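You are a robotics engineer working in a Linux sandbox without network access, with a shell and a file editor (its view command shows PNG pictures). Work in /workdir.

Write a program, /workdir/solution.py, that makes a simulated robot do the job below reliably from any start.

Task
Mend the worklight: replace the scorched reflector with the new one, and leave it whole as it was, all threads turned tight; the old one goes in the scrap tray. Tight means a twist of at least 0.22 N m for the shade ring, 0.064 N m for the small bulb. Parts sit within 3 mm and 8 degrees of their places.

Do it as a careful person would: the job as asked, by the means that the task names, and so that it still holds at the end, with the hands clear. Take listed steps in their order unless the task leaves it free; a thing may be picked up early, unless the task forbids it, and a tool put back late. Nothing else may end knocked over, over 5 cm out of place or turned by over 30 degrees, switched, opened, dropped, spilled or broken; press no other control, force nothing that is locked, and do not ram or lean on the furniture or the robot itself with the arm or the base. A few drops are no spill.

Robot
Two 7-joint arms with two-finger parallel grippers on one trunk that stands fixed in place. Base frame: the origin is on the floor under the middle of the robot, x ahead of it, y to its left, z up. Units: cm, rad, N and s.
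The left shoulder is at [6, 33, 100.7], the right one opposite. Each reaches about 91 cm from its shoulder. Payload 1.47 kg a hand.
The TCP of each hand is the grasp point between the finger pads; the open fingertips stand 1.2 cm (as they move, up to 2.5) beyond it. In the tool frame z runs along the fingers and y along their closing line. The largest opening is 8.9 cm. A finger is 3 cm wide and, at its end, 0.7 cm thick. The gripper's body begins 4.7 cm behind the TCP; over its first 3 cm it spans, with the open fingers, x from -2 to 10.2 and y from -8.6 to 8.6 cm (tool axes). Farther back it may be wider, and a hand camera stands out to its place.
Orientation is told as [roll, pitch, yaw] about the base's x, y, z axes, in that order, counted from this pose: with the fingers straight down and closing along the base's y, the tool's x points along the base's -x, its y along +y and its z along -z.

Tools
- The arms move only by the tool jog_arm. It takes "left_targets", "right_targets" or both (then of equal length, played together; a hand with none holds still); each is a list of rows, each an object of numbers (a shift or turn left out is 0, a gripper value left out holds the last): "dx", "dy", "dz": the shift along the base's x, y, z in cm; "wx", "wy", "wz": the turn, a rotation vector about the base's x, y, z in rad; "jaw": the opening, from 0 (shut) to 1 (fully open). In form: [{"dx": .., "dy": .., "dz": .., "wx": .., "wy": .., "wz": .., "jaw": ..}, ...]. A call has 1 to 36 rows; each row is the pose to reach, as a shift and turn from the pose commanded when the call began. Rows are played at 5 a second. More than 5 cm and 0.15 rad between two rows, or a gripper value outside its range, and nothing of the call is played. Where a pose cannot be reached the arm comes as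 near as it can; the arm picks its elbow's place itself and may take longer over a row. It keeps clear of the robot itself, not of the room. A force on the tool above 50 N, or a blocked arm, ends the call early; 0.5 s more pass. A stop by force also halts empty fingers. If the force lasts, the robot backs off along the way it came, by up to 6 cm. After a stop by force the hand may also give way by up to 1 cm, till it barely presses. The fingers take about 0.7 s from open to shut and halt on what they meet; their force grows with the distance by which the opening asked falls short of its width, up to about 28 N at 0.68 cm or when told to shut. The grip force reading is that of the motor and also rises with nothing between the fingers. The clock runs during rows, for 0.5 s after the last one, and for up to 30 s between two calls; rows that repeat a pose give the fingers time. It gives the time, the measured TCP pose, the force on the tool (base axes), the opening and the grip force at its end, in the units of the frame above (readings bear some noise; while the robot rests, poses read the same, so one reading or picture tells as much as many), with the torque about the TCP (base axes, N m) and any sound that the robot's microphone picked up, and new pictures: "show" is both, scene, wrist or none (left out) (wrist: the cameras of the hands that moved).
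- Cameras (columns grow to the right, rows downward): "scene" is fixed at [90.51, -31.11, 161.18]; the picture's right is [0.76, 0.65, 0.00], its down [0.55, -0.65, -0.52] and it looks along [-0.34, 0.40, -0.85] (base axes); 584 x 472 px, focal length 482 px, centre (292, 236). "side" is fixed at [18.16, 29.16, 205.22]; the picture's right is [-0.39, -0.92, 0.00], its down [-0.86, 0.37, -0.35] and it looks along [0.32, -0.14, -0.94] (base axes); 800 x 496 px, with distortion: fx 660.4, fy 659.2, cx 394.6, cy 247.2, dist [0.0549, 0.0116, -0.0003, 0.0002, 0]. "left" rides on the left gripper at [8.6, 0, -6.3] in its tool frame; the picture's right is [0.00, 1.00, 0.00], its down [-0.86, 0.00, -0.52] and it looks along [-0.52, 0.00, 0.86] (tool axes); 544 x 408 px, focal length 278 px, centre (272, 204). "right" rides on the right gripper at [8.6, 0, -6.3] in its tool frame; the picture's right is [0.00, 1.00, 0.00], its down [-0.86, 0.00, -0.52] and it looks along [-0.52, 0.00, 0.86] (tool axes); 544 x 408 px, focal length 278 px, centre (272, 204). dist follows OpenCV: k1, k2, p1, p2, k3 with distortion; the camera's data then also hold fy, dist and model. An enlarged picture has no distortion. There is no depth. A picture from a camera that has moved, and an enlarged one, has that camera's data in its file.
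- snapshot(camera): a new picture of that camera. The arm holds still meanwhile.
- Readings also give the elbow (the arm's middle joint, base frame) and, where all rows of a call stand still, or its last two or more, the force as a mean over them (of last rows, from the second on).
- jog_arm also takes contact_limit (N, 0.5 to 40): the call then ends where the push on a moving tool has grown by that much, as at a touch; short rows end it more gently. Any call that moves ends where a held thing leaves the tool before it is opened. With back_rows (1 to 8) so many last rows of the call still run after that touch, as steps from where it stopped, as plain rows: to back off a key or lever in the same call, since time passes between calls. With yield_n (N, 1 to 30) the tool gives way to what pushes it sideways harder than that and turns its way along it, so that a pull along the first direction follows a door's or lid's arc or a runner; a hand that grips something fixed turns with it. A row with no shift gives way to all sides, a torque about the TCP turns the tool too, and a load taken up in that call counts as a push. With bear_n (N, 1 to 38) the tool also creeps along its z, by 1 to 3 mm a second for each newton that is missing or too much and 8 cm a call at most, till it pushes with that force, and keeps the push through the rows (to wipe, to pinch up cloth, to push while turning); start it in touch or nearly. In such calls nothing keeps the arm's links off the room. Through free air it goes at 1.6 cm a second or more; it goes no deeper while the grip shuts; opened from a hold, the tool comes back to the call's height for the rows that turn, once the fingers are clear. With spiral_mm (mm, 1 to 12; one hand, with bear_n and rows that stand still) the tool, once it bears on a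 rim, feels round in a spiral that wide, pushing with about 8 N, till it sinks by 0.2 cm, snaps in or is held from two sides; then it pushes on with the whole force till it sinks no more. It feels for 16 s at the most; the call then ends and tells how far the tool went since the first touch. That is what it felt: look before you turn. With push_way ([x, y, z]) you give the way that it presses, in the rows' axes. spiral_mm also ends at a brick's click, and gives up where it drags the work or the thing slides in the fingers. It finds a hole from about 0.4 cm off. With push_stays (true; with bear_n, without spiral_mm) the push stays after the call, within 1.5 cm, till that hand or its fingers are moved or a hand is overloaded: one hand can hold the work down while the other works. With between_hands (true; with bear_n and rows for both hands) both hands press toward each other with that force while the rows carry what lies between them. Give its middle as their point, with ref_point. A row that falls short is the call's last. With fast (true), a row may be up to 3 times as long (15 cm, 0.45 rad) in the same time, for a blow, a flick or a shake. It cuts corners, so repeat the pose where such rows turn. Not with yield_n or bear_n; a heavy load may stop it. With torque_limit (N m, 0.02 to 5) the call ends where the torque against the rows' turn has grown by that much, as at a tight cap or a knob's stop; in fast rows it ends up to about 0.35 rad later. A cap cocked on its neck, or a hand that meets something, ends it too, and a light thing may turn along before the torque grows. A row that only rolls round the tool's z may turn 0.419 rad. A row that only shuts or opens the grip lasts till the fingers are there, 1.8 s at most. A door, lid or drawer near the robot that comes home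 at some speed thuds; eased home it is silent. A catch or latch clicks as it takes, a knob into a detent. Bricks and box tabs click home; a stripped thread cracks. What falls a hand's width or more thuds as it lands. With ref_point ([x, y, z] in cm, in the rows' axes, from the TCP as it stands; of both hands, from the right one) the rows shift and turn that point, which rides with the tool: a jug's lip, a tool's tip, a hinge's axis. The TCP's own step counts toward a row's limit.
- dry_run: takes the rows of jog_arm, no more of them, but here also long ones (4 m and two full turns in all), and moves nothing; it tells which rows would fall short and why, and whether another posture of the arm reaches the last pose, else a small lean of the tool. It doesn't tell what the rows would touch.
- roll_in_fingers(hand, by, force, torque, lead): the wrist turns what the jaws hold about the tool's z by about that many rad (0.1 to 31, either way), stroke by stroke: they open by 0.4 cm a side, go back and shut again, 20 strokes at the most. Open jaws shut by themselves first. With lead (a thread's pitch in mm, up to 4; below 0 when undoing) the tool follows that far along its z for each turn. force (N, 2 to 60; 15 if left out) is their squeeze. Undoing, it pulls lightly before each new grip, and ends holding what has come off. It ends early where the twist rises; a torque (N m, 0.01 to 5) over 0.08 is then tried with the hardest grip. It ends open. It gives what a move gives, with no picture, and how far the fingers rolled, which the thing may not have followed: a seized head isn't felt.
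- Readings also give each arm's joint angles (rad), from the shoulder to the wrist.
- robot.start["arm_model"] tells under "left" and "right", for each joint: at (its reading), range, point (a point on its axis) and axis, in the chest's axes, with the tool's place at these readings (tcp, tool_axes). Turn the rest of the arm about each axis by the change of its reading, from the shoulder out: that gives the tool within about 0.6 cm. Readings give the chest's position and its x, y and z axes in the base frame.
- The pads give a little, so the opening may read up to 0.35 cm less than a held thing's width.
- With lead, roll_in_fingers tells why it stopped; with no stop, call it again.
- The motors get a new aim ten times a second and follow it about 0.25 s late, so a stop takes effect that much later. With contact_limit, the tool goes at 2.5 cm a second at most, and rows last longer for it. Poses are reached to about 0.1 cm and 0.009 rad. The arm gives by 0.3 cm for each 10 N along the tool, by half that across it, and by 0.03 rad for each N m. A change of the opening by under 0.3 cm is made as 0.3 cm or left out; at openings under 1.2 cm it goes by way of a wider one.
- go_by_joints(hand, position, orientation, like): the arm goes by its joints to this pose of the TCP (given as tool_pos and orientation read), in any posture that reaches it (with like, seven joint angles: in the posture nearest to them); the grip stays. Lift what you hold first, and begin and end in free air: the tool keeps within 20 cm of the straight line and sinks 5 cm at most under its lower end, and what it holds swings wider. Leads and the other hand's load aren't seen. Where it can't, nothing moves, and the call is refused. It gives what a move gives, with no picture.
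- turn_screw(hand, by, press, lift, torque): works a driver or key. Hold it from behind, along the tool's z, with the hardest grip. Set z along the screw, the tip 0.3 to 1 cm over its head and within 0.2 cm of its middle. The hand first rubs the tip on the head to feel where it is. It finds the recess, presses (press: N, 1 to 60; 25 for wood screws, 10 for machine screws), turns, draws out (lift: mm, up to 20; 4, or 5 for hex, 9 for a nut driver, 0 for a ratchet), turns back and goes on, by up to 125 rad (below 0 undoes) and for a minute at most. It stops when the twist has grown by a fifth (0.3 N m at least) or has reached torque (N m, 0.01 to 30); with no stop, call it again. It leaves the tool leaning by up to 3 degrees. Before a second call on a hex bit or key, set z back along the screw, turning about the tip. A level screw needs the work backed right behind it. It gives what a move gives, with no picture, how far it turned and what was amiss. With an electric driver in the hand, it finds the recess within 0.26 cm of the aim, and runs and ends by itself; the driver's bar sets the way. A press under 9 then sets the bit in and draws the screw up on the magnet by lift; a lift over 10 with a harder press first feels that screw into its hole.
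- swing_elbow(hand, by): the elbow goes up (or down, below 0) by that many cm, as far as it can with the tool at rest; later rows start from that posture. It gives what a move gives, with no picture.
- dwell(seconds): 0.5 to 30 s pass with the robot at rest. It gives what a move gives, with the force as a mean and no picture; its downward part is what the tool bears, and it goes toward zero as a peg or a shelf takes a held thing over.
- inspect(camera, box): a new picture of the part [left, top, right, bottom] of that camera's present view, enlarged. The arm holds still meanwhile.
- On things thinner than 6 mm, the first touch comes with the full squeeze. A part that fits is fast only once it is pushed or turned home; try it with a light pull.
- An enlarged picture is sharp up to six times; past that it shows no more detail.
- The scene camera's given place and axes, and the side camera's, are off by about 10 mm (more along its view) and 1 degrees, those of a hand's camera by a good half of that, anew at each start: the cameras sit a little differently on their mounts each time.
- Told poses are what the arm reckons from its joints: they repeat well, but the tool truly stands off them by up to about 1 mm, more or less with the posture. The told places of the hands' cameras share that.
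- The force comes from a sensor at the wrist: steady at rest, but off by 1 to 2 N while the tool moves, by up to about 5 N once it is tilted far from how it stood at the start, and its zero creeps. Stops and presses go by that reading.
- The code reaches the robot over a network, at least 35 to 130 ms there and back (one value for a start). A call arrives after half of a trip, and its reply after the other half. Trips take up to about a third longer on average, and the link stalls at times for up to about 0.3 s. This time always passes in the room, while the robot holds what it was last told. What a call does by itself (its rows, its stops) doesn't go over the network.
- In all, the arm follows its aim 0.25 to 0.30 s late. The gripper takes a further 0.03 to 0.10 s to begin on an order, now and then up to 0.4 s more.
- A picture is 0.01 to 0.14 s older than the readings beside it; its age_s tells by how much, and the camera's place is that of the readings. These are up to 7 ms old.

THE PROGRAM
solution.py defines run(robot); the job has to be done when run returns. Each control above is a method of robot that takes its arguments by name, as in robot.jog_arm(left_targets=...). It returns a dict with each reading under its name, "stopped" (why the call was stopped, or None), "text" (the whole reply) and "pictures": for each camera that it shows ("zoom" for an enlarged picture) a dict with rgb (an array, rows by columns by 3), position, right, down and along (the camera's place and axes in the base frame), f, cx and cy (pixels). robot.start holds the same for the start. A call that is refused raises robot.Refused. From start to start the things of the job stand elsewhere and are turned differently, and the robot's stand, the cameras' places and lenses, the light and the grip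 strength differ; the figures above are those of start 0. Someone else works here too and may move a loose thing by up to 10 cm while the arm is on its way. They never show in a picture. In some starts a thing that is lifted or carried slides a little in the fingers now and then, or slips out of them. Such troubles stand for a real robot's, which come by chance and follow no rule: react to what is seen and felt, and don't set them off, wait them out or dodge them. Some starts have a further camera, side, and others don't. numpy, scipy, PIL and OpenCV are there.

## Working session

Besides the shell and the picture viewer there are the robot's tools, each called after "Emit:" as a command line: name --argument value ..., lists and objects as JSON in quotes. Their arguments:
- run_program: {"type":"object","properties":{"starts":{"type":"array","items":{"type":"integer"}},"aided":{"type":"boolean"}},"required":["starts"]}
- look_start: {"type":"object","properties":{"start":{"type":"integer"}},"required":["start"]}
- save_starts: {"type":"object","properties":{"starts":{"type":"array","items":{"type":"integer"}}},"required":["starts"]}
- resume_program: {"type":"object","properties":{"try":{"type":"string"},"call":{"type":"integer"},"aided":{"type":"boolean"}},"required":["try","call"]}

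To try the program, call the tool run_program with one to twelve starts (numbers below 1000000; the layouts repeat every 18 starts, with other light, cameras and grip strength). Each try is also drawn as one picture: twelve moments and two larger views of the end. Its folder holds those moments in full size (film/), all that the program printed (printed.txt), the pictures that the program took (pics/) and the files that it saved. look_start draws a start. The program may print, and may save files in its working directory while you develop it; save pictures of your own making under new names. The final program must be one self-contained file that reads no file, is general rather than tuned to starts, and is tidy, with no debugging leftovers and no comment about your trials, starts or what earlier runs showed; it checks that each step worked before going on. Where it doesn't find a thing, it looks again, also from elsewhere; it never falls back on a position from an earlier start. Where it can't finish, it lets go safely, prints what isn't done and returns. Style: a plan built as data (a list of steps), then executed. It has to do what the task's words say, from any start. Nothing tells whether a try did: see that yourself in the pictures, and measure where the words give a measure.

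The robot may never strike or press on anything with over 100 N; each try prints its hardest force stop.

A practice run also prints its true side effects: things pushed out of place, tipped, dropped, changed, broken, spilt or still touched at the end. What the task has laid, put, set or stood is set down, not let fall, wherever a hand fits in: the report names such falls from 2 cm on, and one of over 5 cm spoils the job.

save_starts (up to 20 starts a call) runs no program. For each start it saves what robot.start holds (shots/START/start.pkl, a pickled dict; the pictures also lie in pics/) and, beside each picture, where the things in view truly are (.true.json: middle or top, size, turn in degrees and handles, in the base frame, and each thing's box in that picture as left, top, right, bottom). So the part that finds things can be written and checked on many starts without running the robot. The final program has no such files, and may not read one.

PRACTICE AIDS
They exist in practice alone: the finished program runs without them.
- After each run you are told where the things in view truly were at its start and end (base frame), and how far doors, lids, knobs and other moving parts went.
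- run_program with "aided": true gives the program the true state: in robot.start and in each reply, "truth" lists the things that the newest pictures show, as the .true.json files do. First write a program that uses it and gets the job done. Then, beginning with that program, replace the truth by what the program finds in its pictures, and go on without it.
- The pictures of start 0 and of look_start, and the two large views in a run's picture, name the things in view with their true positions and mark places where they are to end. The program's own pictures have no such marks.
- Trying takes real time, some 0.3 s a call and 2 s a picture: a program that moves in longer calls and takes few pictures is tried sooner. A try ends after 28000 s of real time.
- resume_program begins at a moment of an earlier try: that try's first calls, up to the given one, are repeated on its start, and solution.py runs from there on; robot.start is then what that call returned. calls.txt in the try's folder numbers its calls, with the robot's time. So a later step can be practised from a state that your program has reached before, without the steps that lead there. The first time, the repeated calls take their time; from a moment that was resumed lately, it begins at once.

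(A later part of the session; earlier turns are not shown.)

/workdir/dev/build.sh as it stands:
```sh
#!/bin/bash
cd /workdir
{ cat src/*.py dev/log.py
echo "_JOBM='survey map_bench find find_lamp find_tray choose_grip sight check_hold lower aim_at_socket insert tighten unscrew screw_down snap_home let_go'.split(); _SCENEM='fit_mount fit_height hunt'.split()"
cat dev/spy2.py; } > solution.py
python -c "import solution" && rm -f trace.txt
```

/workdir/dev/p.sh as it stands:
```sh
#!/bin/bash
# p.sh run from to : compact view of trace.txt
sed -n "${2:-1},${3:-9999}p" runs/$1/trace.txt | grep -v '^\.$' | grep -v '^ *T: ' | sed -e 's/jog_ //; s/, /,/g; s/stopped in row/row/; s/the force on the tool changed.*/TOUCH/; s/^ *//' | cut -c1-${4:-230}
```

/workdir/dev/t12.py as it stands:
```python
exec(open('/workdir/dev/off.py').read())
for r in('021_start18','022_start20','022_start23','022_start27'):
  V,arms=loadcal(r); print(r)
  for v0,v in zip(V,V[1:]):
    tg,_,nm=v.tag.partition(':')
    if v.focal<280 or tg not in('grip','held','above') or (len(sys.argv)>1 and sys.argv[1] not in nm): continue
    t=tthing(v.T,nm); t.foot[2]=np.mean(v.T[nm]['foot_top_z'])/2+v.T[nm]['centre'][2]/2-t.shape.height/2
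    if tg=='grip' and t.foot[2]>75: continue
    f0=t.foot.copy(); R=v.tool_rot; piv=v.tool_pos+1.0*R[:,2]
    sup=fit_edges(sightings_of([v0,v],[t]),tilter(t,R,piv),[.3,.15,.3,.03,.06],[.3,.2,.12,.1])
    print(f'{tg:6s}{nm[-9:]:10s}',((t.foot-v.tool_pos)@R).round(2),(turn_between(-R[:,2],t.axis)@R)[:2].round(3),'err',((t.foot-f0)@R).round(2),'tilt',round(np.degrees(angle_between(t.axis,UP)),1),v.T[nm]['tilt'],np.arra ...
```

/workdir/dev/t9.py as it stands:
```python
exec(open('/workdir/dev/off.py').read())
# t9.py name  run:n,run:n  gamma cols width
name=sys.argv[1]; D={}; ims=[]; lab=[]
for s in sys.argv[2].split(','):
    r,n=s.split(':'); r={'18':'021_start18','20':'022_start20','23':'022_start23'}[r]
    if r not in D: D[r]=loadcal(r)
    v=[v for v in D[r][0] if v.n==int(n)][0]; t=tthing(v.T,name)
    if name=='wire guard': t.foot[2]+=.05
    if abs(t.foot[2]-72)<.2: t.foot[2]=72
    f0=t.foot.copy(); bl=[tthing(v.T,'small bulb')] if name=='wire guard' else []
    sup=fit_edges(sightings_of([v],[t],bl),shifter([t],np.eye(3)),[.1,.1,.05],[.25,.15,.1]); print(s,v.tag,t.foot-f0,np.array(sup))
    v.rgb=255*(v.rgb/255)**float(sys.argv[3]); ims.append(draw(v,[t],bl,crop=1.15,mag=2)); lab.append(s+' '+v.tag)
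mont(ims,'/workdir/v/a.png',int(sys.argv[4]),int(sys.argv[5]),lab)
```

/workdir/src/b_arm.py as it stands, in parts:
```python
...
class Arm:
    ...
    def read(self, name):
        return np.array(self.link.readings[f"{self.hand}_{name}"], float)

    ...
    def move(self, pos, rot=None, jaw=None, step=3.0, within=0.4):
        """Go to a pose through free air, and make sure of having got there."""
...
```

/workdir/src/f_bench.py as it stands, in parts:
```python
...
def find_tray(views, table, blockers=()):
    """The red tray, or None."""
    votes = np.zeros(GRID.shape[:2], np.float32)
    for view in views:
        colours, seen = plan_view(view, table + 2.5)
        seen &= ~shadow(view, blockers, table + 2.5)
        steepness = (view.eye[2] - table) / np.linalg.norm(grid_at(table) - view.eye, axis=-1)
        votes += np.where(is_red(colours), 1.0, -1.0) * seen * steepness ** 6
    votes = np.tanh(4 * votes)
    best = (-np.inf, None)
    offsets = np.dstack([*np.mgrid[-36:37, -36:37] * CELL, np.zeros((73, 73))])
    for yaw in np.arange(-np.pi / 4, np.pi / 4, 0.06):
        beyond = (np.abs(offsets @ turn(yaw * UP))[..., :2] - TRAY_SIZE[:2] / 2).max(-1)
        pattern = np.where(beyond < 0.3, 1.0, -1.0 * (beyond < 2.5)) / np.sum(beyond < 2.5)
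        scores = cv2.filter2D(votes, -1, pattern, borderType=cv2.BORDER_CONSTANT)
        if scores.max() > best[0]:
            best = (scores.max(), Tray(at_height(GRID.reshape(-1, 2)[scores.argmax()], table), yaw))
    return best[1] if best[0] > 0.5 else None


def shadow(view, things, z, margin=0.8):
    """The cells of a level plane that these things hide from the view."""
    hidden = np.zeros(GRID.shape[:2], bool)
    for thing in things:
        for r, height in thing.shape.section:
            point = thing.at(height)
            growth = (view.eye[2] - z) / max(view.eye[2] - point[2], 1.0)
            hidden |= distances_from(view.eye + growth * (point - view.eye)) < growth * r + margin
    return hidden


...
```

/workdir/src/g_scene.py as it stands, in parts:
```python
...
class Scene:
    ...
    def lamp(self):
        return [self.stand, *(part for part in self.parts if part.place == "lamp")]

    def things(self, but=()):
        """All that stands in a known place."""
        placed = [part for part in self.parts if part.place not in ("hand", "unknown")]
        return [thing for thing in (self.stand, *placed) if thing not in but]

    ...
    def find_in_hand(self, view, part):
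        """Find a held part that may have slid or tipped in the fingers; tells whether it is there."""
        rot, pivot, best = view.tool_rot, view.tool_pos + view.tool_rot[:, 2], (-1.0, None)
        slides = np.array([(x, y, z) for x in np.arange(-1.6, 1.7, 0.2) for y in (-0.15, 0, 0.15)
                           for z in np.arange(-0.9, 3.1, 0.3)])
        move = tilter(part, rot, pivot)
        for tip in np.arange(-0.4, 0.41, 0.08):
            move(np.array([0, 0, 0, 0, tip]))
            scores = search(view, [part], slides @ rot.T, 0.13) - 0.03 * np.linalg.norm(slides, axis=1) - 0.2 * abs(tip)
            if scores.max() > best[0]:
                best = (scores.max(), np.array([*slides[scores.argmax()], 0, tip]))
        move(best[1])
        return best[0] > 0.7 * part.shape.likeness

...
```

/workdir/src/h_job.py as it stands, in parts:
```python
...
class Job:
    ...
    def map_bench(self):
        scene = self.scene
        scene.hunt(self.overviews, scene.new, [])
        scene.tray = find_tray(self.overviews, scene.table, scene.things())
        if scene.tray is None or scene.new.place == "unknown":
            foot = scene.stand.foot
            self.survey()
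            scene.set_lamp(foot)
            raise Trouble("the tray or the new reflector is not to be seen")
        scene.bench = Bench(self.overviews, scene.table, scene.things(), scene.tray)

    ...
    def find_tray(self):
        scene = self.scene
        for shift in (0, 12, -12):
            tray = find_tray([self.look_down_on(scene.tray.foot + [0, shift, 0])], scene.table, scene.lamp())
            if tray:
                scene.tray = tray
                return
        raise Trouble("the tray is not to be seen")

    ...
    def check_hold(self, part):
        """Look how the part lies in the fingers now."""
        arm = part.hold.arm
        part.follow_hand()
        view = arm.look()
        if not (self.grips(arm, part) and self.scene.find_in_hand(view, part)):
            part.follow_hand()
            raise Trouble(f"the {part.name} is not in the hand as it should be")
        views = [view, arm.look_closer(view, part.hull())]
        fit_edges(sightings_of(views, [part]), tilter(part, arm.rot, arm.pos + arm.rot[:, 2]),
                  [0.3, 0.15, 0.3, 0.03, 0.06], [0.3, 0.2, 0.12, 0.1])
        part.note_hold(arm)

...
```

Emit:
run_program --starts '[18,20]' --aided true

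```text
start 18: the program ran to its end; ended at 450 s after 185 calls; force stops 0; side effects: none; picture: runs/029_start18/film.png
truly, at the start (base frame, cm): worklight middle [60.0, 11.2, 77.3], turned -48.0 degrees; new reflector middle [60.3, 31.2, 73.5], turned 154.0 degrees; shade ring middle [60.0, 11.2, 81.5], turned -48.0 degrees; small bulb middle [60.0, 11.2, 84.3], turned -48.0 degrees; wire guard middle [60.0, 11.2, 85.4], turned -48.0 degrees; scorched reflector middle [60.0, 11.2, 81.9], turned -48.0 degrees; scrap tray top [65.6, -11.7, 72.4], turned -102.0 degrees; scrap tray middle [65.6, -11.7, 73.7], turned -102.0 degrees
truly, at the end (base frame, cm): worklight middle [60.0, 11.2, 77.3], turned -49.0 degrees; new reflector middle [60.3, 31.2, 73.5], turned 154.0 degrees; shade ring middle [62.1, 56.0, 72.9], turned -151.0 degrees; small bulb middle [64.2, 46.0, 75.7], turned -15.0 degrees; wire guard middle [70.0, 19.9, 75.6], turned -4.0 degrees; scorched reflector middle [65.5, -11.5, 73.9], turned 6.0 degrees; scrap tray top [65.6, -11.7, 72.4], turned -102.0 degrees
truly, parts that move: pliers handle turns from 0 (shut) to 36 (open) degrees: 0 at the start, 0 to 0 on the way, 0 at the end; outlet switch turns from -12 (shut) to 12 (open) degrees: -12 at the start, -12 to -12 on the way, -12 at the end; lamp switch turns from -12 (shut) to 12 (open) degrees: -12 at the start, -12 to -12 on the way, -12 at the end
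Trouble: the tray is not to be seen.
Trouble: the tray is not to be seen.
Trouble: the tray is not to be seen.
Trouble: the tray is not to be seen.
Not done: put the scorched reflector in the scrap tray; put on the new reflector; screw the shade ring tight; screw the bulb tight; snap on the guard; take the hands clear.

start 20: the program ran to its end; ended at 410 s after 181 calls; force stops 0; side effects: none; picture: runs/029_start20/film.png
truly, at the start (base frame, cm): worklight middle [61.9, 7.0, 77.3], turned -89.0 degrees; new reflector middle [61.5, 31.0, 73.5], turned 82.0 degrees; shade ring middle [61.9, 7.0, 81.5], turned -89.0 degrees; small bulb middle [61.9, 7.0, 84.3], turned -89.0 degrees; wire guard middle [61.9, 7.0, 85.4], turned -89.0 degrees; scorched reflector middle [61.9, 7.0, 81.9], turned -89.0 degrees; scrap tray top [64.8, -18.1, 72.4], turned -81.0 degrees; scrap tray middle [64.8, -18.1, 73.7], turned -81.0 degrees
truly, at the end (base frame, cm): worklight middle [61.9, 7.0, 77.3], turned -89.0 degrees; new reflector middle [61.5, 31.0, 73.5], turned 82.0 degrees; shade ring middle [66.0, 45.0, 72.9], turned -19.0 degrees; small bulb middle [60.1, 19.1, 75.7], turned 1.0 degrees; wire guard middle [69.0, 19.0, 75.6], turned 15.0 degrees; scorched reflector middle [64.5, -17.9, 73.9], turned -14.0 degrees; scrap tray top [64.8, -18.1, 72.4], turned -81.0 degrees
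truly, parts that move: pliers handle turns from 0 (shut) to 36 (open) degrees: 0 at the start, 0 to 0 on the way, 0 at the end; right box flap turns from 0 (shut) to 212 (open) degrees: 212 at the start, 212 to 212 on the way, 212 at the end; outlet switch turns from -12 (shut) to 12 (open) degrees: -12 at the start, -12 to -12 on the way, -12 at the end; lamp switch turns from -12 (shut) to 12 (open) degrees: -12 at the start, -12 to -12 on the way, -12 at the end
Trouble: the tray is not to be seen.
Trouble: the tray is not to be seen.
Trouble: the tray is not to be seen.
Trouble: the tray is not to be seen.
Not done: put the scorched reflector in the scrap tray; put on the new reflector; screw the shade ring tight; screw the bulb tight; snap on the guard; take the hands clear.
```

```bash
cd /workdir && grep -v '^ *#' runs/029_start18/trace.txt | grep -v '^\.$' | cut -c1-200 | head -60
```

```text
SURVEY worklight@[59.5 11.5 74. ]  err[-0.5  0.3  2. ] tilt 0/0 ???   
FIT_MOUNT worklight@[59.94 11.18 73.02]  err[-0.06 -0.02  1.02] tilt 0/0 ???  right [-0.57  0.16 -0.18] [ 0.74 -0.12 -0.07] 
FIT_MOUNT worklight@[59.99 11.23 72.12]  err[-0.01  0.03  0.12] tilt 0/0  left [-0.09  0.45 -0.6 ] [ 0.09 -0.63 -0.02] 
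FIT_MOUNT worklight@[60.02 11.24 72.01]  err[0.02 0.04 0.01] tilt 0/0  right [-0.57  0.18  0.84] [ 0.85 -0.13 -0.08] 
FIT_MOUNT worklight@[59.99 11.23 72.01]  err[-0.01  0.03  0.01] tilt 0/0  left [-0.06  0.45 -0.47] [ 0.1  -0.79 -0.04] 
HUNT new refle@[60.25 31.25 72.01] table err[-0.05  0.05  0.01] tilt 0/0 1.0  cpu6
MAP_BENCH   [ 66.   -11.5   72.01] -11 true ([65.6, -11.7, 73.7], -102.0) cpu6
CHOOSE_GRIP wire guar@[59.99 11.23 81.76] lamp err[-0.01  0.03 -0.01] tilt 0/0  left [0.  0.  4.6] [ 0.  0. -1.] 
SIGHT wire guar@[60.01 11.3  81.76] lamp err[ 0.01  0.1  -0.01] tilt 0/0 0.07  
SIGHT wire guar@[59.97 11.29 81.76] lamp err[-0.03  0.09 -0.01] tilt 0/0 0.05  
CHECK_HOLD wire guar@[60.   11.27 89.29] hand err[-0.04  0.08  0.12] tilt 1/1  hold [-0.01  0.07  4.62] [0.62 0.13] 
CHECK_HOLD wire guar@[69.98 20.05 75.11] hand err[0.01 0.06 0.13] tilt 0/0  hold [-0.06  0.04  4.6 ] [ 1.16 -0.01] 
LOWER wire guar@[69.99 19.97 72.07] hand err[-0.01  0.06  0.09] tilt 0/0 0.06  
SIGHT wire guar@[70.02 20.   72.01] table err[0.02 0.1  0.04] tilt 0/0 0.04  
LET_GO wire guar@[70.02 20.   72.01] table err[0.02 0.1  0.04] tilt 0/0   
CHOOSE_GRIP small bul@[59.97 11.29 80.61] lamp err[-0.03  0.09 -0.01] tilt 0/0  left [0.  0.  5.4] [ 0.  0. -1.] 
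SIGHT small bul@[59.87 11.19 80.61] lamp err[-0.13 -0.01 -0.01] tilt 0/0 0.14  
SIGHT small bul@[59.94 11.28 80.61] lamp err[-0.06  0.08 -0.01] tilt 0/0 0.12  
UNSCREW small bul@[59.94 11.28 80.61] lamp err[ 0.04  0.08 -1.41] tilt 0/0 ???   
CHECK_HOLD small bul@[60.11 11.23 84.85] hand err[0.05 0.03 0.03] tilt 1/0  hold [-0.02 -0.08  5.47] [0.8  0.96] 
CHECK_HOLD small bul@[64.05 45.93 75.03] hand err[-0.03  0.04  0.  ] tilt 0/1  hold [-0.1  -0.01  5.52] [1.67 0.61] 
LOWER small bul@[64.02 46.   71.99] hand err[-0.07 -0.01 -0.04] tilt 0/1 -0.02  
SIGHT small bul@[64.18 46.03 72.01] table err[-0.02  0.03 -0.01] tilt 0/0 0.16  
LET_GO small bul@[64.18 46.03 72.01] table err[-0.02  0.03 -0.01] tilt 0/0   
CHOOSE_GRIP shade rin@[59.94 11.28 80.61] lamp err[-0.06  0.08  0.06] tilt 0/0  left [0.  0.  2.3] [ 0.  0. -1.] 
SIGHT shade rin@[59.97 11.26 80.61] lamp err[-0.03  0.06  0.06] tilt 0/0 0.03  
SIGHT shade rin@[59.97 11.24 80.61] lamp err[-0.03  0.04  0.06] tilt 0/0 0.02  
FIT_HEIGHT shade rin@[60.05 11.27 81.3 ] lamp err[0.05 0.07 0.05] tilt 0/0 0.69  
UNSCREW shade rin@[60.05 11.27 81.3 ] lamp err[ 0.15  0.07 -0.55] tilt 0/0 ???   
CHECK_HOLD shade rin@[60.03 11.25 84.83] hand err[0.13 0.05 0.08] tilt 0/0  hold [-0.18 -0.02  2.42] [0.31 0.06] 
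CHECK_HOLD shade rin@[62.03 56.01 75.  ] hand err[-0.07  0.02  0.05] tilt 0/0  hold [-0.19  0.03  2.45] [0.56 0.22] 
LOWER shade rin@[62.   55.99 72.03] hand err[-0.09 -0.01 -0.02] tilt 0/0 0.02  
SIGHT shade rin@[62.02 56.03 72.01] table err[-0.08  0.03  0.06] tilt 0/0 0.04  
LET_GO shade rin@[62.02 56.03 72.01] table err[-0.08  0.03  0.06] tilt 0/0   
FIND_TRAY   [ 65.5  -11.5   72.01] -11 true ([65.6, -11.7, 73.7], -102.0) 
CHOOSE_GRIP scorched @[60.05 11.27 80.41] lamp err[0.05 0.07 0.01] tilt 0/0  left [0.   6.65 3.9 ] [ 0.  0. -1.] 
SIGHT scorched @[59.96 11.14 80.41] lamp err[-0.04 -0.06  0.01] tilt 0/0 0.16  
SIGHT scorched @[59.99 11.14 80.41] lamp err[-0.01 -0.06  0.01] tilt 0/0 0.03  
CHECK_HOLD scorched @[60.26 10.99 84.  ] hand err[ 0.15 -0.09  0.19] tilt 1/0  hold [0.28 6.72 3.72] [-1.31 -1.17] 
CHECK_HOLD scorched @[ 65.29 -11.57  76.54] hand err[ 0.12  0.04 -0.16] tilt 1/1  hold [-0.    6.64  4.05] [ 0.56 -0.08] 
LOWER scorched @[ 65.57 -11.53  72.27] hand err[ 0.08 -0.03 -0.13] tilt 0/0 -0.14  
SIGHT scorched @[ 65.62 -11.47  72.41] tray err[0.12 0.03 0.01] tilt 0/0 0.08  
LET_GO scorched @[ 65.62 -11.47  72.41] tray err[0.12 0.03 0.01] tilt 0/0   
Trouble: the tray is not to be seen.
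TRUTH worklight [60.0, 11.2, 77.3] t0 y-49.0 | scorched  [65.5, -11.5, 73.9] t0 y6.0 | new refle [60.3, 31.2, 73.5] t0 y154.0 | shade rin [62.1, 56.0, 72.9] t0 y-151.0 | small bul [64.2, 46.0, 75.7] t
Trouble: the tray is not to be seen.
TRUTH worklight [60.0, 11.2, 77.3] t0 y-49.0 | scorched  [65.5, -11.5, 73.9] t0 y6.0 | new refle [60.3, 31.2, 73.5] t0 y154.0 | shade rin [62.1, 56.0, 72.9] t0 y-151.0 | small bul [64.2, 46.0, 75.7] t
Trouble: the tray is not to be seen.
TRUTH worklight [60.0, 11.2, 77.3] t0 y-49.0 | scorched  [65.5, -11.5, 73.9] t0 y6.0 | new refle [60.3, 31.2, 73.5] t0 y154.0 | shade rin [62.1, 56.0, 72.9] t0 y-151.0 | small bul [64.2, 46.0, 75.7] t
Trouble: the tray is not to be seen.
TRUTH worklight [60.0, 11.2, 77.3] t0 y-49.0 | scorched  [65.5, -11.5, 73.9] t0 y6.0 | new refle [60.3, 31.2, 73.5] t0 y154.0 | shade rin [62.1, 56.0, 72.9] t0 y-151.0 | small bul [64.2, 46.0, 75.7] t
Not done: put the scorched reflector in the scrap tray; put on the new reflector; screw the shade ring tight; screw the bulb tight; snap on the guard; take the hands clear.
```

```bash
cd /workdir && python dev/t12.py reflector; python dev/t9.py 'new reflector' 18:172,18:179,20:173,20:180 0.8 2 700
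```

```text
021_start18
held  reflector  [0.04 6.72 3.86] [-0.  0.] err [0.01 0.08 0.01] tilt 0.2 0 [0.87 0.89]
above reflector  [0.02 6.7  3.93] [ 0.004 -0.   ] err [0.12 0.08 0.03] tilt 0.2 0 [0.81 0.81]
grip  reflector  [-0.04  6.7   3.95] [-0.003 -0.002] err [-0.08  0.04  0.02] tilt 0.1 0 [0.94 0.94]
held  reflector  [-0.03  6.71  3.95] [-0.001 -0.005] err [-0.06  0.08 -0.  ] tilt 0.3 0 [0.87 0.87]
above reflector  [0.02 6.7  3.93] [0.001 0.002] err [-0.05  0.07 -0.02] tilt 0.2 0 [0.85 0.89]
022_start20
held  reflector  [-0.06  6.63  3.82] [0.002 0.006] err [-0.04  0.13 -0.13] tilt 0.2 0 [0.91 0.92]
above reflector  [-0.07  6.65  3.88] [0.006 0.006] err [-0.03  0.16 -0.11] tilt 0.6 1 [0.82 0.82]
grip  reflector  [-0.02  6.67  3.86] [-0.001 -0.001] err [-0.09  0.09 -0.09] tilt 0.1 0 [0.96 0.97]
held  reflector  [0.03 6.65 3.85] [ 0.001 -0.001] err [-0.04  0.03 -0.12] tilt 0.2 0 [0.9 0.9]
above reflector  [0.02 6.62 3.84] [0.001 0.   ] err [-0.01  0.08 -0.11] tilt 0.1 0 [0.93 0.91]
022_start23
above reflector  [-0.9   6.51  4.23] [ 0.027 -0.283] err [-0.14  0.11 -0.07] tilt 1.8 1 [0.95 0.95]
grip  reflector  [0.07 6.7  3.85] [0.    0.006] err [ 0.06  0.09 -0.1 ] tilt 0.2 0 [0.89 0.9 ]
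held  reflector  [0.04 6.69 3.89] [0.003 0.003] err [ 0.05  0.02 -0.09] tilt 0.3 0 [0.84 0.83]
above reflector  [0.03 6.59 3.98] [0.003 0.001] err [ 0.04  0.09 -0.08] tilt 0.2 0 [0.88 0.95]
022_start27
held  reflector  [-0.06  6.56  3.96] [0.003 0.   ] err [ 0.04  0.03 -0.07] tilt 0.3 0 [0.82 0.82]
above reflector  [-0.08  6.56  3.97] [-0.     0.004] err [ 0.01  0.05 -0.08] tilt 0.2 0 [0.87 0.89]
grip  reflector  [-0.26  6.72  4.05] [ 0.001 -0.145] err [ 0.06  0.14 -0.05] tilt 0.2 0 [0.98 0.98]
held  reflector  [-0.2   6.65  4.12] [ 0.008 -0.143] err [ 0.03  0.14 -0.03] tilt 0.3 1 [0.95 0.91]
above reflector  [-0.21  6.51  4.11] [ 0.006 -0.14 ] err [ 0.02  0.05 -0.09] tilt 0.4 1 [0.8  0.78]
18:172 held:new reflector [-0.048 -0.078  0.017] [0.881]
18:179 above:new reflector [-0.057 -0.031  0.043] [0.889]Traceback (most recent call last):
  File "/workdir/dev/t9.py", line 7, in <module>
    v=[v for v in D[r][0] if v.n==int(n)][0]; t=tthing(v.T,name)
      ~~~~~~~~~~~~~~~~~~~~~~~~~~~~~~~~~~~^^^
IndexError: list index out of range
```

```bash
cd /workdir && python - <<'E'
s=open('src/f_bench.py').read()
s=s.replace('''        pattern = np.where(beyond < 0.3, 1.0, -1.0 * (beyond < 2.5)) / np.sum(beyond < 2.5)
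        scores = cv2.filter2D(votes, -1, pattern, borderType=cv2.BORDER_CONSTANT)''','''        pattern = np.select([beyond < -2.5, beyond < 0.3, beyond < 2.5], [0.3, 1.0, -1.0])
        scores = cv2.filter2D(votes, -1, pattern / np.abs(pattern).sum(), borderType=cv2.BORDER_CONSTANT)''').replace("best[0] > 0.5 else None","best[0] > 0.45 else None")
s=s.replace("def shadow(view, things, z, margin=0.8)","def shadow(view, things, z, margin=0.5)")
open('src/f_bench.py','w').write(s)
s=open('src/h_job.py').read()
s=s.replace("scene.table, scene.lamp())\n            if tray","scene.table, scene.things())\n            if tray")
s=s.replace("[0.3, 0.15, 0.3, 0.03, 0.06], [0.3, 0.2, 0.12, 0.1])","[0.3, 0.15, 0.3, 0.03, 0.06], [0.35, 0.25, 0.2, 0.12, 0.1])")
open('src/h_job.py','w').write(s)
s=open('src/g_scene.py').read()
s=s.replace("        move(best[1])\n","        move(best[1] * (np.linalg.norm(best[1] * (1, 1, 1, 0, 4)) > 0.55))\n")
open('src/g_scene.py','w').write(s)
E
cat > dev/q.sh <<'E'
#!/bin/bash
# q.sh run [grep] : method-level trace
grep -v '^ *#' runs/$1/trace.txt | grep -v '^\.$' | grep -E "${2:-.}" | sed 's/  */ /g' | cut -c1-${3:-190}
E
chmod +x dev/q.sh; dev/build.sh
```

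```text
(no output)
```

Emit:
run_program --starts '[18,20,23,27]' --aided true

```text
start 18: the program ran to its end; ended at 720 s after 299 calls; force stops 0; side effects: none; picture: runs/030_start18/film.png
truly, at the start (base frame, cm): worklight middle [60.0, 11.2, 77.3], turned -48.0 degrees; new reflector middle [60.3, 31.2, 73.5], turned 154.0 degrees; shade ring middle [60.0, 11.2, 81.5], turned -48.0 degrees; small bulb middle [60.0, 11.2, 84.3], turned -48.0 degrees; wire guard middle [60.0, 11.2, 85.4], turned -48.0 degrees; scorched reflector middle [60.0, 11.2, 81.9], turned -48.0 degrees; scrap tray top [65.6, -11.7, 72.4], turned -102.0 degrees; scrap tray middle [65.6, -11.7, 73.7], turned -102.0 degrees
truly, at the end (base frame, cm): worklight middle [60.0, 11.2, 77.3], turned -50.0 degrees; new reflector middle [60.0, 11.3, 81.9], turned 134.0 degrees; shade ring middle [60.0, 11.2, 81.5], turned 130.0 degrees; small bulb middle [60.0, 11.2, 84.3], turned 129.0 degrees; wire guard middle [60.0, 11.2, 85.4], turned -49.0 degrees; scorched reflector middle [65.4, -11.4, 73.9], turned 6.0 degrees
truly, parts that move: pliers handle turns from 0 (shut) to 36 (open) degrees: 0 at the start, 0 to 0 on the way, 0 at the end; outlet switch turns from -12 (shut) to 12 (open) degrees: -12 at the start, -12 to -12 on the way, -12 at the end
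Done: the worklight is whole again, and the scorched reflector is in the tray.

start 20: the program ran to its end; ended at 722 s after 304 calls; force stops 0; side effects: none; picture: runs/030_start20/film.png
truly, at the start (base frame, cm): worklight middle [61.9, 7.0, 77.3], turned -89.0 degrees; new reflector middle [61.5, 31.0, 73.5], turned 82.0 degrees; shade ring middle [61.9, 7.0, 81.5], turned -89.0 degrees; small bulb middle [61.9, 7.0, 84.3], turned -89.0 degrees; wire guard middle [61.9, 7.0, 85.4], turned -89.0 degrees; scorched reflector middle [61.9, 7.0, 81.9], turned -89.0 degrees; scrap tray top [64.8, -18.1, 72.4], turned -81.0 degrees; scrap tray middle [64.8, -18.1, 73.7], turned -81.0 degrees
truly, at the end (base frame, cm): worklight middle [61.9, 7.1, 77.3], turned -92.0 degrees; new reflector middle [62.1, 7.1, 81.9], turned 56.0 degrees; shade ring middle [61.9, 7.1, 81.5], turned -104.0 degrees; small bulb middle [61.9, 7.1, 84.3], turned 86.0 degrees; wire guard middle [61.9, 7.1, 85.4], turned -89.0 degrees; scorched reflector middle [64.5, -17.9, 73.9], turned -14.0 degrees; scrap tray top [64.8, -18.1, 72.4], turned -81.0 degrees
truly, parts that move: pliers handle turns from 0 (shut) to 36 (open) degrees: 0 at the start, 0 to 0 on the way, 0 at the end; right box flap turns from 0 (shut) to 212 (open) degrees: 212 at the start, 212 to 212 on the way, 212 at the end; outlet switch turns from -12 (shut) to 12 (open) degrees: -12 at the start, -12 to -12 on the way, -12 at the end
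Done: the worklight is whole again, and the scorched reflector is in the tray.

start 23: the program ran to its end; ended at 415 s after 174 calls; force stops 0; side effects: none; picture: runs/030_start23/film.png
truly, at the start (base frame, cm): worklight middle [72.0, 12.3, 77.3], turned -86.0 degrees; new reflector middle [69.6, 35.8, 73.5], turned 103.0 degrees; shade ring middle [72.0, 12.3, 81.5], turned -86.0 degrees; small bulb middle [72.0, 12.3, 84.3], turned -86.0 degrees; wire guard middle [72.0, 12.3, 85.4], turned -86.0 degrees; scorched reflector middle [72.0, 12.3, 81.9], turned -86.0 degrees; scrap tray top [73.0, -31.3, 72.4], turned -91.0 degrees
truly, at the end (base frame, cm): worklight middle [72.0, 12.4, 77.3], turned -86.0 degrees; new reflector middle [69.6, 35.8, 73.5], turned 103.0 degrees; shade ring middle [66.8, -4.0, 72.9], turned -110.0 degrees; small bulb middle [72.1, 50.0, 75.7], turned 115.0 degrees; wire guard middle [76.0, 23.9, 75.6], turned -31.0 degrees; scorched reflector middle [72.0, 12.3, 81.9], turned -86.0 degrees; scrap tray top [73.0, -31.3, 72.4], turned -91.0 degrees; orange tester screwdriver middle [88.0, 25.1, 72.6], turned -12.0 degrees; white plug middle [94.7, 15.0, 73.7], turned 85.0 degrees; white plug middle [92.8, 19.1, 73.3], turned -151.0 degrees; white plug middle [92.2, 22.9, 74.0], turned 161.0 degrees; worklight leaflet middle [100.0, -10.0, 85.3], turned -90.0 degrees; steel colander middle [97.5, 20.6, 76.3], turned -117.0 degrees; white plug middle [98.5, 14.2, 73.7], turned -82.0 degrees; white plug middle [99.3, 18.7, 73.3], turned 150.0 degrees; white plug middle [96.5, 25.7, 73.4], turned 137.0 degrees
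truly, parts that move: right box flap turns from 0 (shut) to 212 (open) degrees: 212 at the start, 212 to 212 on the way, 212 at the end; pliers handle turns from 0 (shut) to 36 (open) degrees: 0 at the start, 0 to 0 on the way, 0 at the end; outlet switch turns from -12 (shut) to 12 (open) degrees: -12 at the start, -12 to -12 on the way, -12 at the end; lamp switch turns from -12 (shut) to 12 (open) degrees: -12 at the start, -12 to -12 on the way, -12 at the end
Trouble: the right arm fell short.
Trouble: the right arm fell short.
Trouble: the right arm fell short.
Trouble: the right arm fell short.
Trouble: the right arm fell short.
Trouble: the right arm fell short.
Trouble: the right arm fell short.
Trouble: the right arm fell short.
Not done: put the scorched reflector in the scrap tray; put on the new reflector; screw the shade ring tight; screw the bulb tight; snap on the guard; take the hands clear.

start 27: the program ran to its end; ended at 489 s after 211 calls; force stops 0; side effects: none; picture: runs/030_start27/film.png
truly, at the start (base frame, cm): worklight middle [65.7, -17.7, 77.3], turned -118.0 degrees; new reflector middle [66.2, 17.6, 73.5], turned 1.0 degrees; shade ring middle [65.7, -17.7, 81.5], turned -118.0 degrees; small bulb middle [65.7, -17.7, 84.3], turned -118.0 degrees; wire guard middle [65.7, -17.7, 85.4], turned -118.0 degrees; scorched reflector middle [65.7, -17.7, 81.9], turned -118.0 degrees; scrap tray top [70.6, -45.0, 72.4], turned -82.0 degrees; scrap tray middle [70.6, -45.0, 73.7], turned -82.0 degrees
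truly, at the end (base frame, cm): worklight middle [65.7, -17.7, 77.3], turned -118.0 degrees; new reflector middle [65.7, -17.8, 81.9], turned -70.0 degrees; shade ring middle [67.6, -28.6, 72.9], turned 123.0 degrees; small bulb middle [67.0, 3.0, 75.7], turned -91.0 degrees; wire guard middle [75.0, -27.1, 75.6], turned 163.0 degrees; scorched reflector middle [70.6, -45.0, 73.9], turned -164.0 degrees; scrap tray top [70.6, -45.0, 72.4], turned -82.0 degrees
truly, parts that move: pliers handle turns from 0 (shut) to 36 (open) degrees: 0 at the start, 0 to 0 on the way, 0 at the end; outlet switch turns from -12 (shut) to 12 (open) degrees: -12 at the start, -12 to -12 on the way, -12 at the end; lamp switch turns from -12 (shut) to 12 (open) degrees: -12 at the start, -12 to -12 on the way, -12 at the end; top bench drawer slides from 0 (shut) to 414 (open) mm: 0 at the start, 0 to 0 on the way, 0 at the end
Trouble: the small bulb did not come down on the bare table.
Trouble: the small bulb did not come down on the bare table.
Trouble: the shade ring has moved.
Trouble: no hand gets at the shade ring.
Trouble: no hand gets at the shade ring.
Trouble: no hand gets at the shade ring.
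Not done: screw the shade ring tight; screw the bulb tight; snap on the guard; take the hands clear.
```

```bash
cd /workdir && for r in 030_start18 030_start20; do dev/q.sh $r | sed -n '/CHOOSE_GRIP new/,$p' | grep -v -E '^(SIGHT|CHOOSE|LET_GO)' ; grep -E "bear_n" runs/$r/trace.txt | sed -e 's/jog_ //; s/, /,/g; s/^ *//' | awk '{print $1,$4,$7,$9,$15}' | tr '\n' ';'; echo; done; dev/p.sh 030_start23 | grep -B6 -A3 -m1 Trouble; dev/p.sh 030_start27 | grep -B12 -A8 -m1 Trouble
```

```text
CHECK_HOLD new refle@[60.23 31.21 74.98] hand err[-0.06 0.01 0.08] tilt 0/0 hold [-0.01 6.68 3.88] [ 0.5 -0.03] 
AIM_AT_SOCKET worklight@[59.99 11.4 72. ] err[-0.01 0.2 0. ] tilt 0/0 
CHECK_HOLD new refle@[60.06 11.35 83.89] hand err[-0.05 -0.05 0.09] tilt 0/0 hold [0.07 6.68 3.81] [-0.05 0.04] 
LOWER new refle@[59.96 11.32 82.33] hand err[ 0.06 -0.08 0.13] tilt 0/0 1.93 
INSERT new refle@[60.03 11.33 80.47] hand err[ 0.04 -0.02 -0.03] tilt 2/3 
CHECK_HOLD shade rin@[62.1 54.09 75.02] hand err[-0.1 -0.01 0.07] tilt 0/0 hold [-0.01 0.01 2.28] [-0.53 0.5 ] 
AIM_AT_SOCKET worklight@[60.04 11.29 72. ] err[0.04 0.09 0. ] tilt 0/0 
CHECK_HOLD shade rin@[60.01 11.26 84.85] hand err[-0.09 0.16 0. ] tilt 0/0 hold [-0.04 0.01 2.28] [-0.74 0.57] 
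LOWER shade rin@[60.01 11.24 82.49] hand err[-0.09 0.14 0.04] tilt 0/1 1.04 
INSERT shade rin@[59.93 11.3 81.36] hand err[-0.09 0.1 0.01] tilt 1/0 
FIT_HEIGHT shade rin@[60.12 11.21 80.6 ] lamp err[ 0.12 0.01 -0.05] tilt 0/0 0.0 
FIT_HEIGHT shade rin@[59.92 11.38 80.55] lamp err[-0.08 0.18 -0. ] tilt 0/0 -0.05 
SCREW_DOWN shade rin@[59.91 11.38 80.6 ] lamp err[-0.09 0.18 0.05] tilt 0/0 
TIGHTEN shade rin@[59.91 11.38 80.6 ] lamp err[-0.09 0.18 0.05] tilt 0/0 
CHECK_HOLD small bul@[66.01 45.06 75.06] hand err[-0.07 -0.03 0.03] tilt 0/0 hold [ 0.07 -0.01 5.38] [0.43 0.02] 
AIM_AT_SOCKET worklight@[60.08 11.3 72. ] err[0.08 0.1 0. ] tilt 0/0 
CHECK_HOLD small bul@[60.13 11.28 84.58] hand err[ 0.02 0.08 -0.05] tilt 0/1 hold [ 0.08 -0.02 5.43] [0.33 0.07] 
LOWER small bul@[60.04 11.29 82.09] hand err[-0.04 0.09 -0.04] tilt 0/0 0.49 
INSERT small bul@[59.96 11.33 81.49] hand err[-0.05 0.13 -0.04] tilt 0/0 
FIT_HEIGHT small bul@[60.1 11.29 80.69] lamp err[0.1 0.09 0.06] tilt 0/0 0.09 
SCREW_DOWN small bul@[60.1 11.29 80.6 ] lamp err[ 0.1 0.09 -0.02] tilt 0/0 
TIGHTEN small bul@[60.1 11.29 80.6 ] lamp err[ 0.1 0.09 -0.02] tilt 0/0 
CHECK_HOLD wire guar@[71. 21.94 74.95] hand err[-0. 0.02 0.08] tilt 0/0 hold [0.03 0.06 4.63] [-0.54 -1.02] 
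AIM_AT_SOCKET worklight@[60.06 11.3 72. ] err[0.06 0.1 0. ] tilt 0/0 
CHECK_HOLD wire guar@[60.15 11.37 89.24] hand err[0.04 0.06 0.06] tilt 0/0 hold [ 0.01 -0.04 4.6 ] [-0.76 -0.42] 
LOWER wire guar@[60.06 11.37 82.34] hand err[-0.03 0.18 0.06] tilt 0/1 0.44 
INSERT wire guar@[60. 11.36 81.96] hand err[-0.09 0.16 0.08] tilt 0/1 
SNAP_HOME 
Done: the worklight is whole again, and the scorched reflector is in the tray.
#171 [62.45,17.56,84.74] [-0.26,-2.29,-0.1] 0.05 5};#172 [62.33,17.74,84.03] [0.58,-0.22,4.24] 0.02 5,'spiral_mm':;#200 [60.08,11.27,84.73] [-2.24,0.67,4.47] 0.0 5};#201 [59.95,11.31,83.64] [-1.87,0.81,3.06] 0.01 5,'spiral_mm':;#214 [59.9,11.33,82.89] [-6.64,1.06,8.96] -0.1 10};#215 [59.99,11.27,82.88] [-5.33,0.63,10.03] 0.02 10};#216 [59.99,11.27,82.88] [-6.34,0.3,10.1] 0.17 10};#217 [60.0,11.27,82.87] [-6.04,0.19,10.24] 0.31 10};#218 [60.02,11.26,82.87] [-4.85,-0.87,10.14] 0.52 10};#219 [60.02,11.26,82.87] [-0.04,-2.84,1.94] 0.28 1};#246 [59.97,11.3,87.51] [-2.49,0.5,4.4] 0.01 5};#247 [59.85,11.35,86.92] [-2.18,0.39,3.61] 0.01 5,'spiral_mm':;#255 [60.1,11.24,86.06] [-2.0,0.05,4.53] 0.0 5};#256 [60.1,11.24,86.06] [-2.33,0.34,4.86] 0.11 5};#257 [60.1,11.23,86.06] [-2.33,0.26,5.19] 0.12 5};#258 [60.09,11.23,86.05] [-2.41,0.4,5.16] 0.12 5};#259 [60.09,11.22,86.05] [-2.25,0.32,5.07] 0.12 5};#260 [60.11,11.22,86.04] [-0.87,-1.12,4.33] 0.59 5};#261 [60.08,11.22,86.04] [0.89,-2.12,1.59] 0.42 1};#289 [60.02,11.3,86.56] [-2.33,0.82,3.14] 0.01 5};#295 [60.27,11.25,91.3] [-7.14,3.28,20.91] 0.0 24};#296 [60.12,11.29,91.33] [-1.58,0.56,5.1] 0.01 1.5};
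CHECK_HOLD new refle@[61.41 30.99 74.97] hand err[-0.09 -0.04 0.07] tilt 1/1 hold [-0. 6.58 3.98] [-0.11 2.04] 
AIM_AT_SOCKET worklight@[62. 7.09 72.05] err[0.1 0.09 0.05] tilt 0/0 
CHECK_HOLD new refle@[62.02 7.01 84.01] hand err[-0.09 0.03 0.21] tilt 1/0 hold [0.07 6.55 3.99] [-0.3 2.36] 
LOWER new refle@[62.03 7.12 80.43] hand err[0.03 0.02 0.03] tilt 0/1 -0.02 
INSERT new refle@[62.03 7.12 80.43] hand err[0.03 0.02 0.03] tilt 0/1 
CHECK_HOLD shade rin@[65.95 45.04 75.12] hand err[-0.06 0.03 0.17] tilt 0/0 hold [ 0.02 -0.04 2.16] [-0.91 -0.27] 
AIM_AT_SOCKET worklight@[61.93 6.98 72.05] err[ 0.03 -0.02 0.05] tilt 0/0 
CHECK_HOLD shade rin@[61.89 7.02 84.9 ] hand err[-0.02 0.02 0.15] tilt 0/0 hold [-0. -0.03 2.17] [-0.92 -0.33] 
LOWER shade rin@[61.88 7.07 81.48] hand err[-0.01 0.06 0.13] tilt 1/0 -0.02 
INSERT shade rin@[61.88 7.07 81.48] hand err[-0.01 0.06 0.13] tilt 1/0 
FIT_HEIGHT shade rin@[62.08 6.96 80.57] lamp err[ 0.18 -0.04 0.02] tilt 0/0 -0.08 
FIT_HEIGHT shade rin@[61.76 7.19 80.59] lamp err[-0.14 0.09 0.04] tilt 0/0 -0.06 
SCREW_DOWN shade rin@[61.75 7.2 80.65] lamp err[-0.15 0.1 0.1 ] tilt 0/0 
TIGHTEN shade rin@[61.75 7.2 80.65] lamp err[-0.15 0.1 0.1 ] tilt 0/0 
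CHECK_HOLD small bul@[60.07 18.95 75. ] hand err[-0.01 -0.1 0.07] tilt 1/0 hold [-0.06 -0.05 5.4 ] [1.2 0.66] 
AIM_AT_SOCKET worklight@[61.96 7.03 72.05] err[ 0.06 -0.07 0.05] tilt 0/0 
CHECK_HOLD small bul@[61.99 7. 84.68] hand err[-0.03 0.01 0.06] tilt 0/1 hold [-0.03 -0.09 5.44] [0.77 0.94] 
LOWER small bul@[62.03 7.04 82.24] hand err[0.01 0.04 0.02] tilt 0/1 0.59 
INSERT small bul@[61.93 7.04 81.63] hand err[-0.01 0. 0.1 ] tilt 1/0 
FIT_HEIGHT small bul@[61.99 7.11 80.75] lamp err[0.09 0.01 0.12] tilt 0/0 0.1 
SCREW_DOWN small bul@[62. 7.11 80.65] lamp err[0.1 0.01 0.02] tilt 0/0 
TIGHTEN small bul@[62. 7.11 80.65] lamp err[0.1 0.01 0.02] tilt 0/0 
CHECK_HOLD wire guar@[69.05 18.96 75.12] hand err[ 0.05 -0.05 0.15] tilt 0/0 hold [ 0.08 -0.01 4.59] [0.04 0.32] 
AIM_AT_SOCKET worklight@[62. 7.03 72.05] err[ 0.1 -0.07 0.05] tilt 0/0 
CHECK_HOLD wire guar@[61.96 7.12 89.36] hand err[0.07 0.03 0.08] tilt 0/0 hold [ 0.06 -0.07 4.57] [-0.12 0.16] 
LOWER wire guar@[62. 7.06 82.51] hand err[-0. 0.06 0.13] tilt 0/0 0.56 
INSERT wire guar@[62. 7.11 81.98] hand err[-0. 0.11 0.1 ] tilt 0/1 
SNAP_HOME 
Done: the worklight is whole again, and the scorched reflector is in the tray.
#218 [61.69,7.17,83.03] [-5.44,0.04,8.64] 0.0 10};#219 [61.73,7.14,83.01] [-6.12,0.13,10.43] 0.42 10};#220 [61.73,7.15,83.0] [-1.75,-1.96,2.29] 0.37 1};#247 [62.0,6.97,87.66] [-1.64,1.63,4.24] 0.03 5};#248 [61.84,7.1,87.06] [-1.31,1.8,3.64] 0.02 5,'spiral_mm':;#257 [61.97,7.04,86.03] [-2.34,1.23,4.76] 0.02 5};#258 [61.96,7.04,86.03] [-2.37,0.94,5.04] 0.13 5};#259 [61.96,7.04,86.03] [-2.24,0.81,5.14] 0.14 5};#260 [61.94,7.03,86.05] [-2.27,0.89,4.88] 0.15 5};#261 [61.95,7.03,86.05] [-2.34,0.8,5.05] 0.15 5};#262 [61.97,7.04,86.05] [-2.23,0.33,5.14] 0.64 5};#263 [61.96,7.05,86.05] [-0.58,-0.44,1.3] 0.6 1};#294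 [61.92,7.08,86.55] [-2.4,1.46,2.87] 0.04 5};#300 [62.15,7.02,91.39] [-5.71,2.76,20.64] 0.03 24};#301 [62.04,7.07,91.4] [-0.71,0.36,5.73] 0.03 1.5};
FIND_TRAY   [ 73.   -31.    72.07] -0 true ([73.0,-31.3,73.7],-91.0) 
CHOOSE_GRIP scorched @[72.16 12.39 80.47] lamp err[0.16 0.09 0.07] tilt 0/0  right [-1.25  6.65  4.05] [ 0.3   0.   -0.96] 
#122 r t367 [66.89,7.42,89.75] [0.024,0.3,-2.12] F [0.4,-0.3,-0.2] T 0.04 w 2.24 j7 0.019  ['right hand out of reach,approached as far as the arm can: row 14 (row 14: joint 1 at its end (1 is at the sho']
#123 r t368 [66.9,7.47,89.77] [0.026,0.3,-2.121] F [0.3,0.0,0.2] T 0.02 w 2.24 j7 0.021  ['right hand out of reach,approached as far as the arm can: row 1 (row 1: joint 1 at its end (1 is at the shoul']
#124 r t369 [66.89,7.47,89.78] [0.026,0.3,-2.121] F [0.3,0.0,-0.1] T 0.02 w 2.24 j7 0.021  ['right hand out of reach,approached as far as the arm can: row 1 (row 1: joint 1 at its end (1 is at the shoul']
#125 r t370 [66.89,7.47,89.78] [0.026,0.3,-2.121] F [0.1,0.3,0.1] T 0.0 w 2.24 j7 0.021  ['right hand out of reach,approached as far as the arm can: row 1 (row 1: joint 1 at its end (1 is at the shoul']
Trouble: the right arm fell short.
TRUTH worklight [72.0,12.4,77.3] t0 y-86.0 | scorched  [72.0,12.3,81.9] t0 y-86.0 | new refle [69.6,35.8,73.5] t0 y103.0 | shade rin [66.8,-4.0,72.9] t0 y-110.0 | small bul [72.1,50.0,75.7] t0 y115.0 | wire guar [76.0,23.9,75.6] t
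#127 l t371 [35.98,40.03,106.05] [0.0,0.007,-3.138] F [-0.34,-0.74,-0.05] T -0.01 w 8.51 j7 -0.101  
#128 r t373 [66.89,7.47,89.78] [0.026,0.3,-2.121] F [0.16,-0.01,0.02] T 0.01 w 3.72 j7 0.021  
#71 r t199 [66.96,1.55,91.22] [-0.002,-0.089,2.079] F [-0.4,-0.1,-0.3] T 0.0 w 4.19 j7 1.55  
#72 r t201 [67.68,2.05,81.47] [0.004,-0.092,2.074] F [-0.6,0.4,0.5] T -0.02 w 4.19 j7 1.541  
CHECK_HOLD small bul@[67.41  3.29 75.29] hand err[-0.39  0.83 -0.75] tilt 4/6 ???  hold [-0.65 -0.38  6.27] [-4.26  6.09] 
#75 r t202 [67.45,2.06,81.47] [0.056,-0.049,2.068] F [-0.4,0.0,-0.6] T 0.01 w 4.19 j7 1.573  
#76 r t203 [67.32,2.18,81.36] [0.058,-0.04,2.077] F [-0.4,0.2,-0.3] T 0.01 w 4.19 j7 1.569  
#77 r t204 [67.24,2.14,81.37] [0.064,-0.042,2.076] F [-0.3,0.0,-0.2] T 0.01 w 4.19 j7 1.571  
#78 r t205 [67.24,2.14,81.47] [0.064,-0.042,2.076] F [-0.4,0.1,-0.2] T 0.01 w 4.19 j7 1.571  ['right hand out of reach,approached as far as the arm can: row 1 (row 1: the arm is stretched; short by 0.3 cm']
#79 r t207 [67.51,2.18,78.88] [0.061,-0.042,2.068] F [-0.4,0.1,-0.2] T 0.0 w 4.19 j7 1.585 {'contact_limit': 3} 
#80 r t208 [67.37,2.26,78.87] [0.063,-0.042,2.077] F [-0.4,0.1,0.0] T 0.01 w 4.19 j7 1.58  
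#81 r t208 [67.43,2.13,78.88] [0.061,-0.042,2.077] F [-0.5,0.1,-0.3] T 0.0 w 4.19 j7 1.578  
#82 r t212 [67.49,2.17,77.44] [0.061,-0.042,2.077] F [-0.5,0.1,0.1] T 0.0 w 4.19 j7 1.576 {'contact_limit': 2} ['row 16 (right hand): TOUCH
LOWER small bul@[67.05  2.96 71.2 ] hand err[-0.45  0.77 -0.83] tilt 0/4 ??? -0.85  
Trouble: the small bulb did not come down on the bare table.
TRUTH worklight [65.7,-17.7,77.3] t0 y-118.0 | scorched  [65.7,-17.7,81.9] t0 y-118.0 | new refle [66.2,17.6,73.5] t0 y1.0 | shade rin [65.7,-17.7,81.5] t0 y-118.0 | small bul [67.5,2.2,75.7] t4 y155.0 | wire guar [75.0,-27.1,75.6
#84 r t216 [65.48,1.05,91.02] [0.061,-0.042,2.077] F [-0.4,0.3,-0.3] T 0.01 w 4.19 j7 1.583  
#85 r t220 [66.61,3.68,90.98] [0.061,-0.044,-1.611] F [-0.6,0.1,-0.5] T 0.0 w 4.19 j7 -0.869  
#86 r t222 [67.08,3.86,81.3] [0.063,-0.043,-1.613] F [-0.2,-0.2,0.3] T 0.0 w 4.19 j7 -0.831  
CHECK_HOLD small bul@[66.85  3.04 75.16] hand err[ 0.11 -0.67 -0.77] tilt 3/4 ???  hold [-0.56 -0.59  6.15] [-1.69 10.78] 
#89 r t223 [66.84,3.74,81.31] [0.106,-0.014,-1.611] F [-0.8,0.3,-0.6] T -0.01 w 4.19 j7 -0.801  
#90 r t224 [67.02,3.67,81.3] [0.106,-0.016,-1.611] F [-0.5,0.1,-0.4] T 0.0 w 4.19 j7 -0.805  
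#91 r t226 [66.95,3.66,78.79] [0.108,-0.025,-1.609] F [-0.6,0.2,-0.3] T -0.01 w 4.19 j7 -0.792 {'contact_limit': 3} 
```

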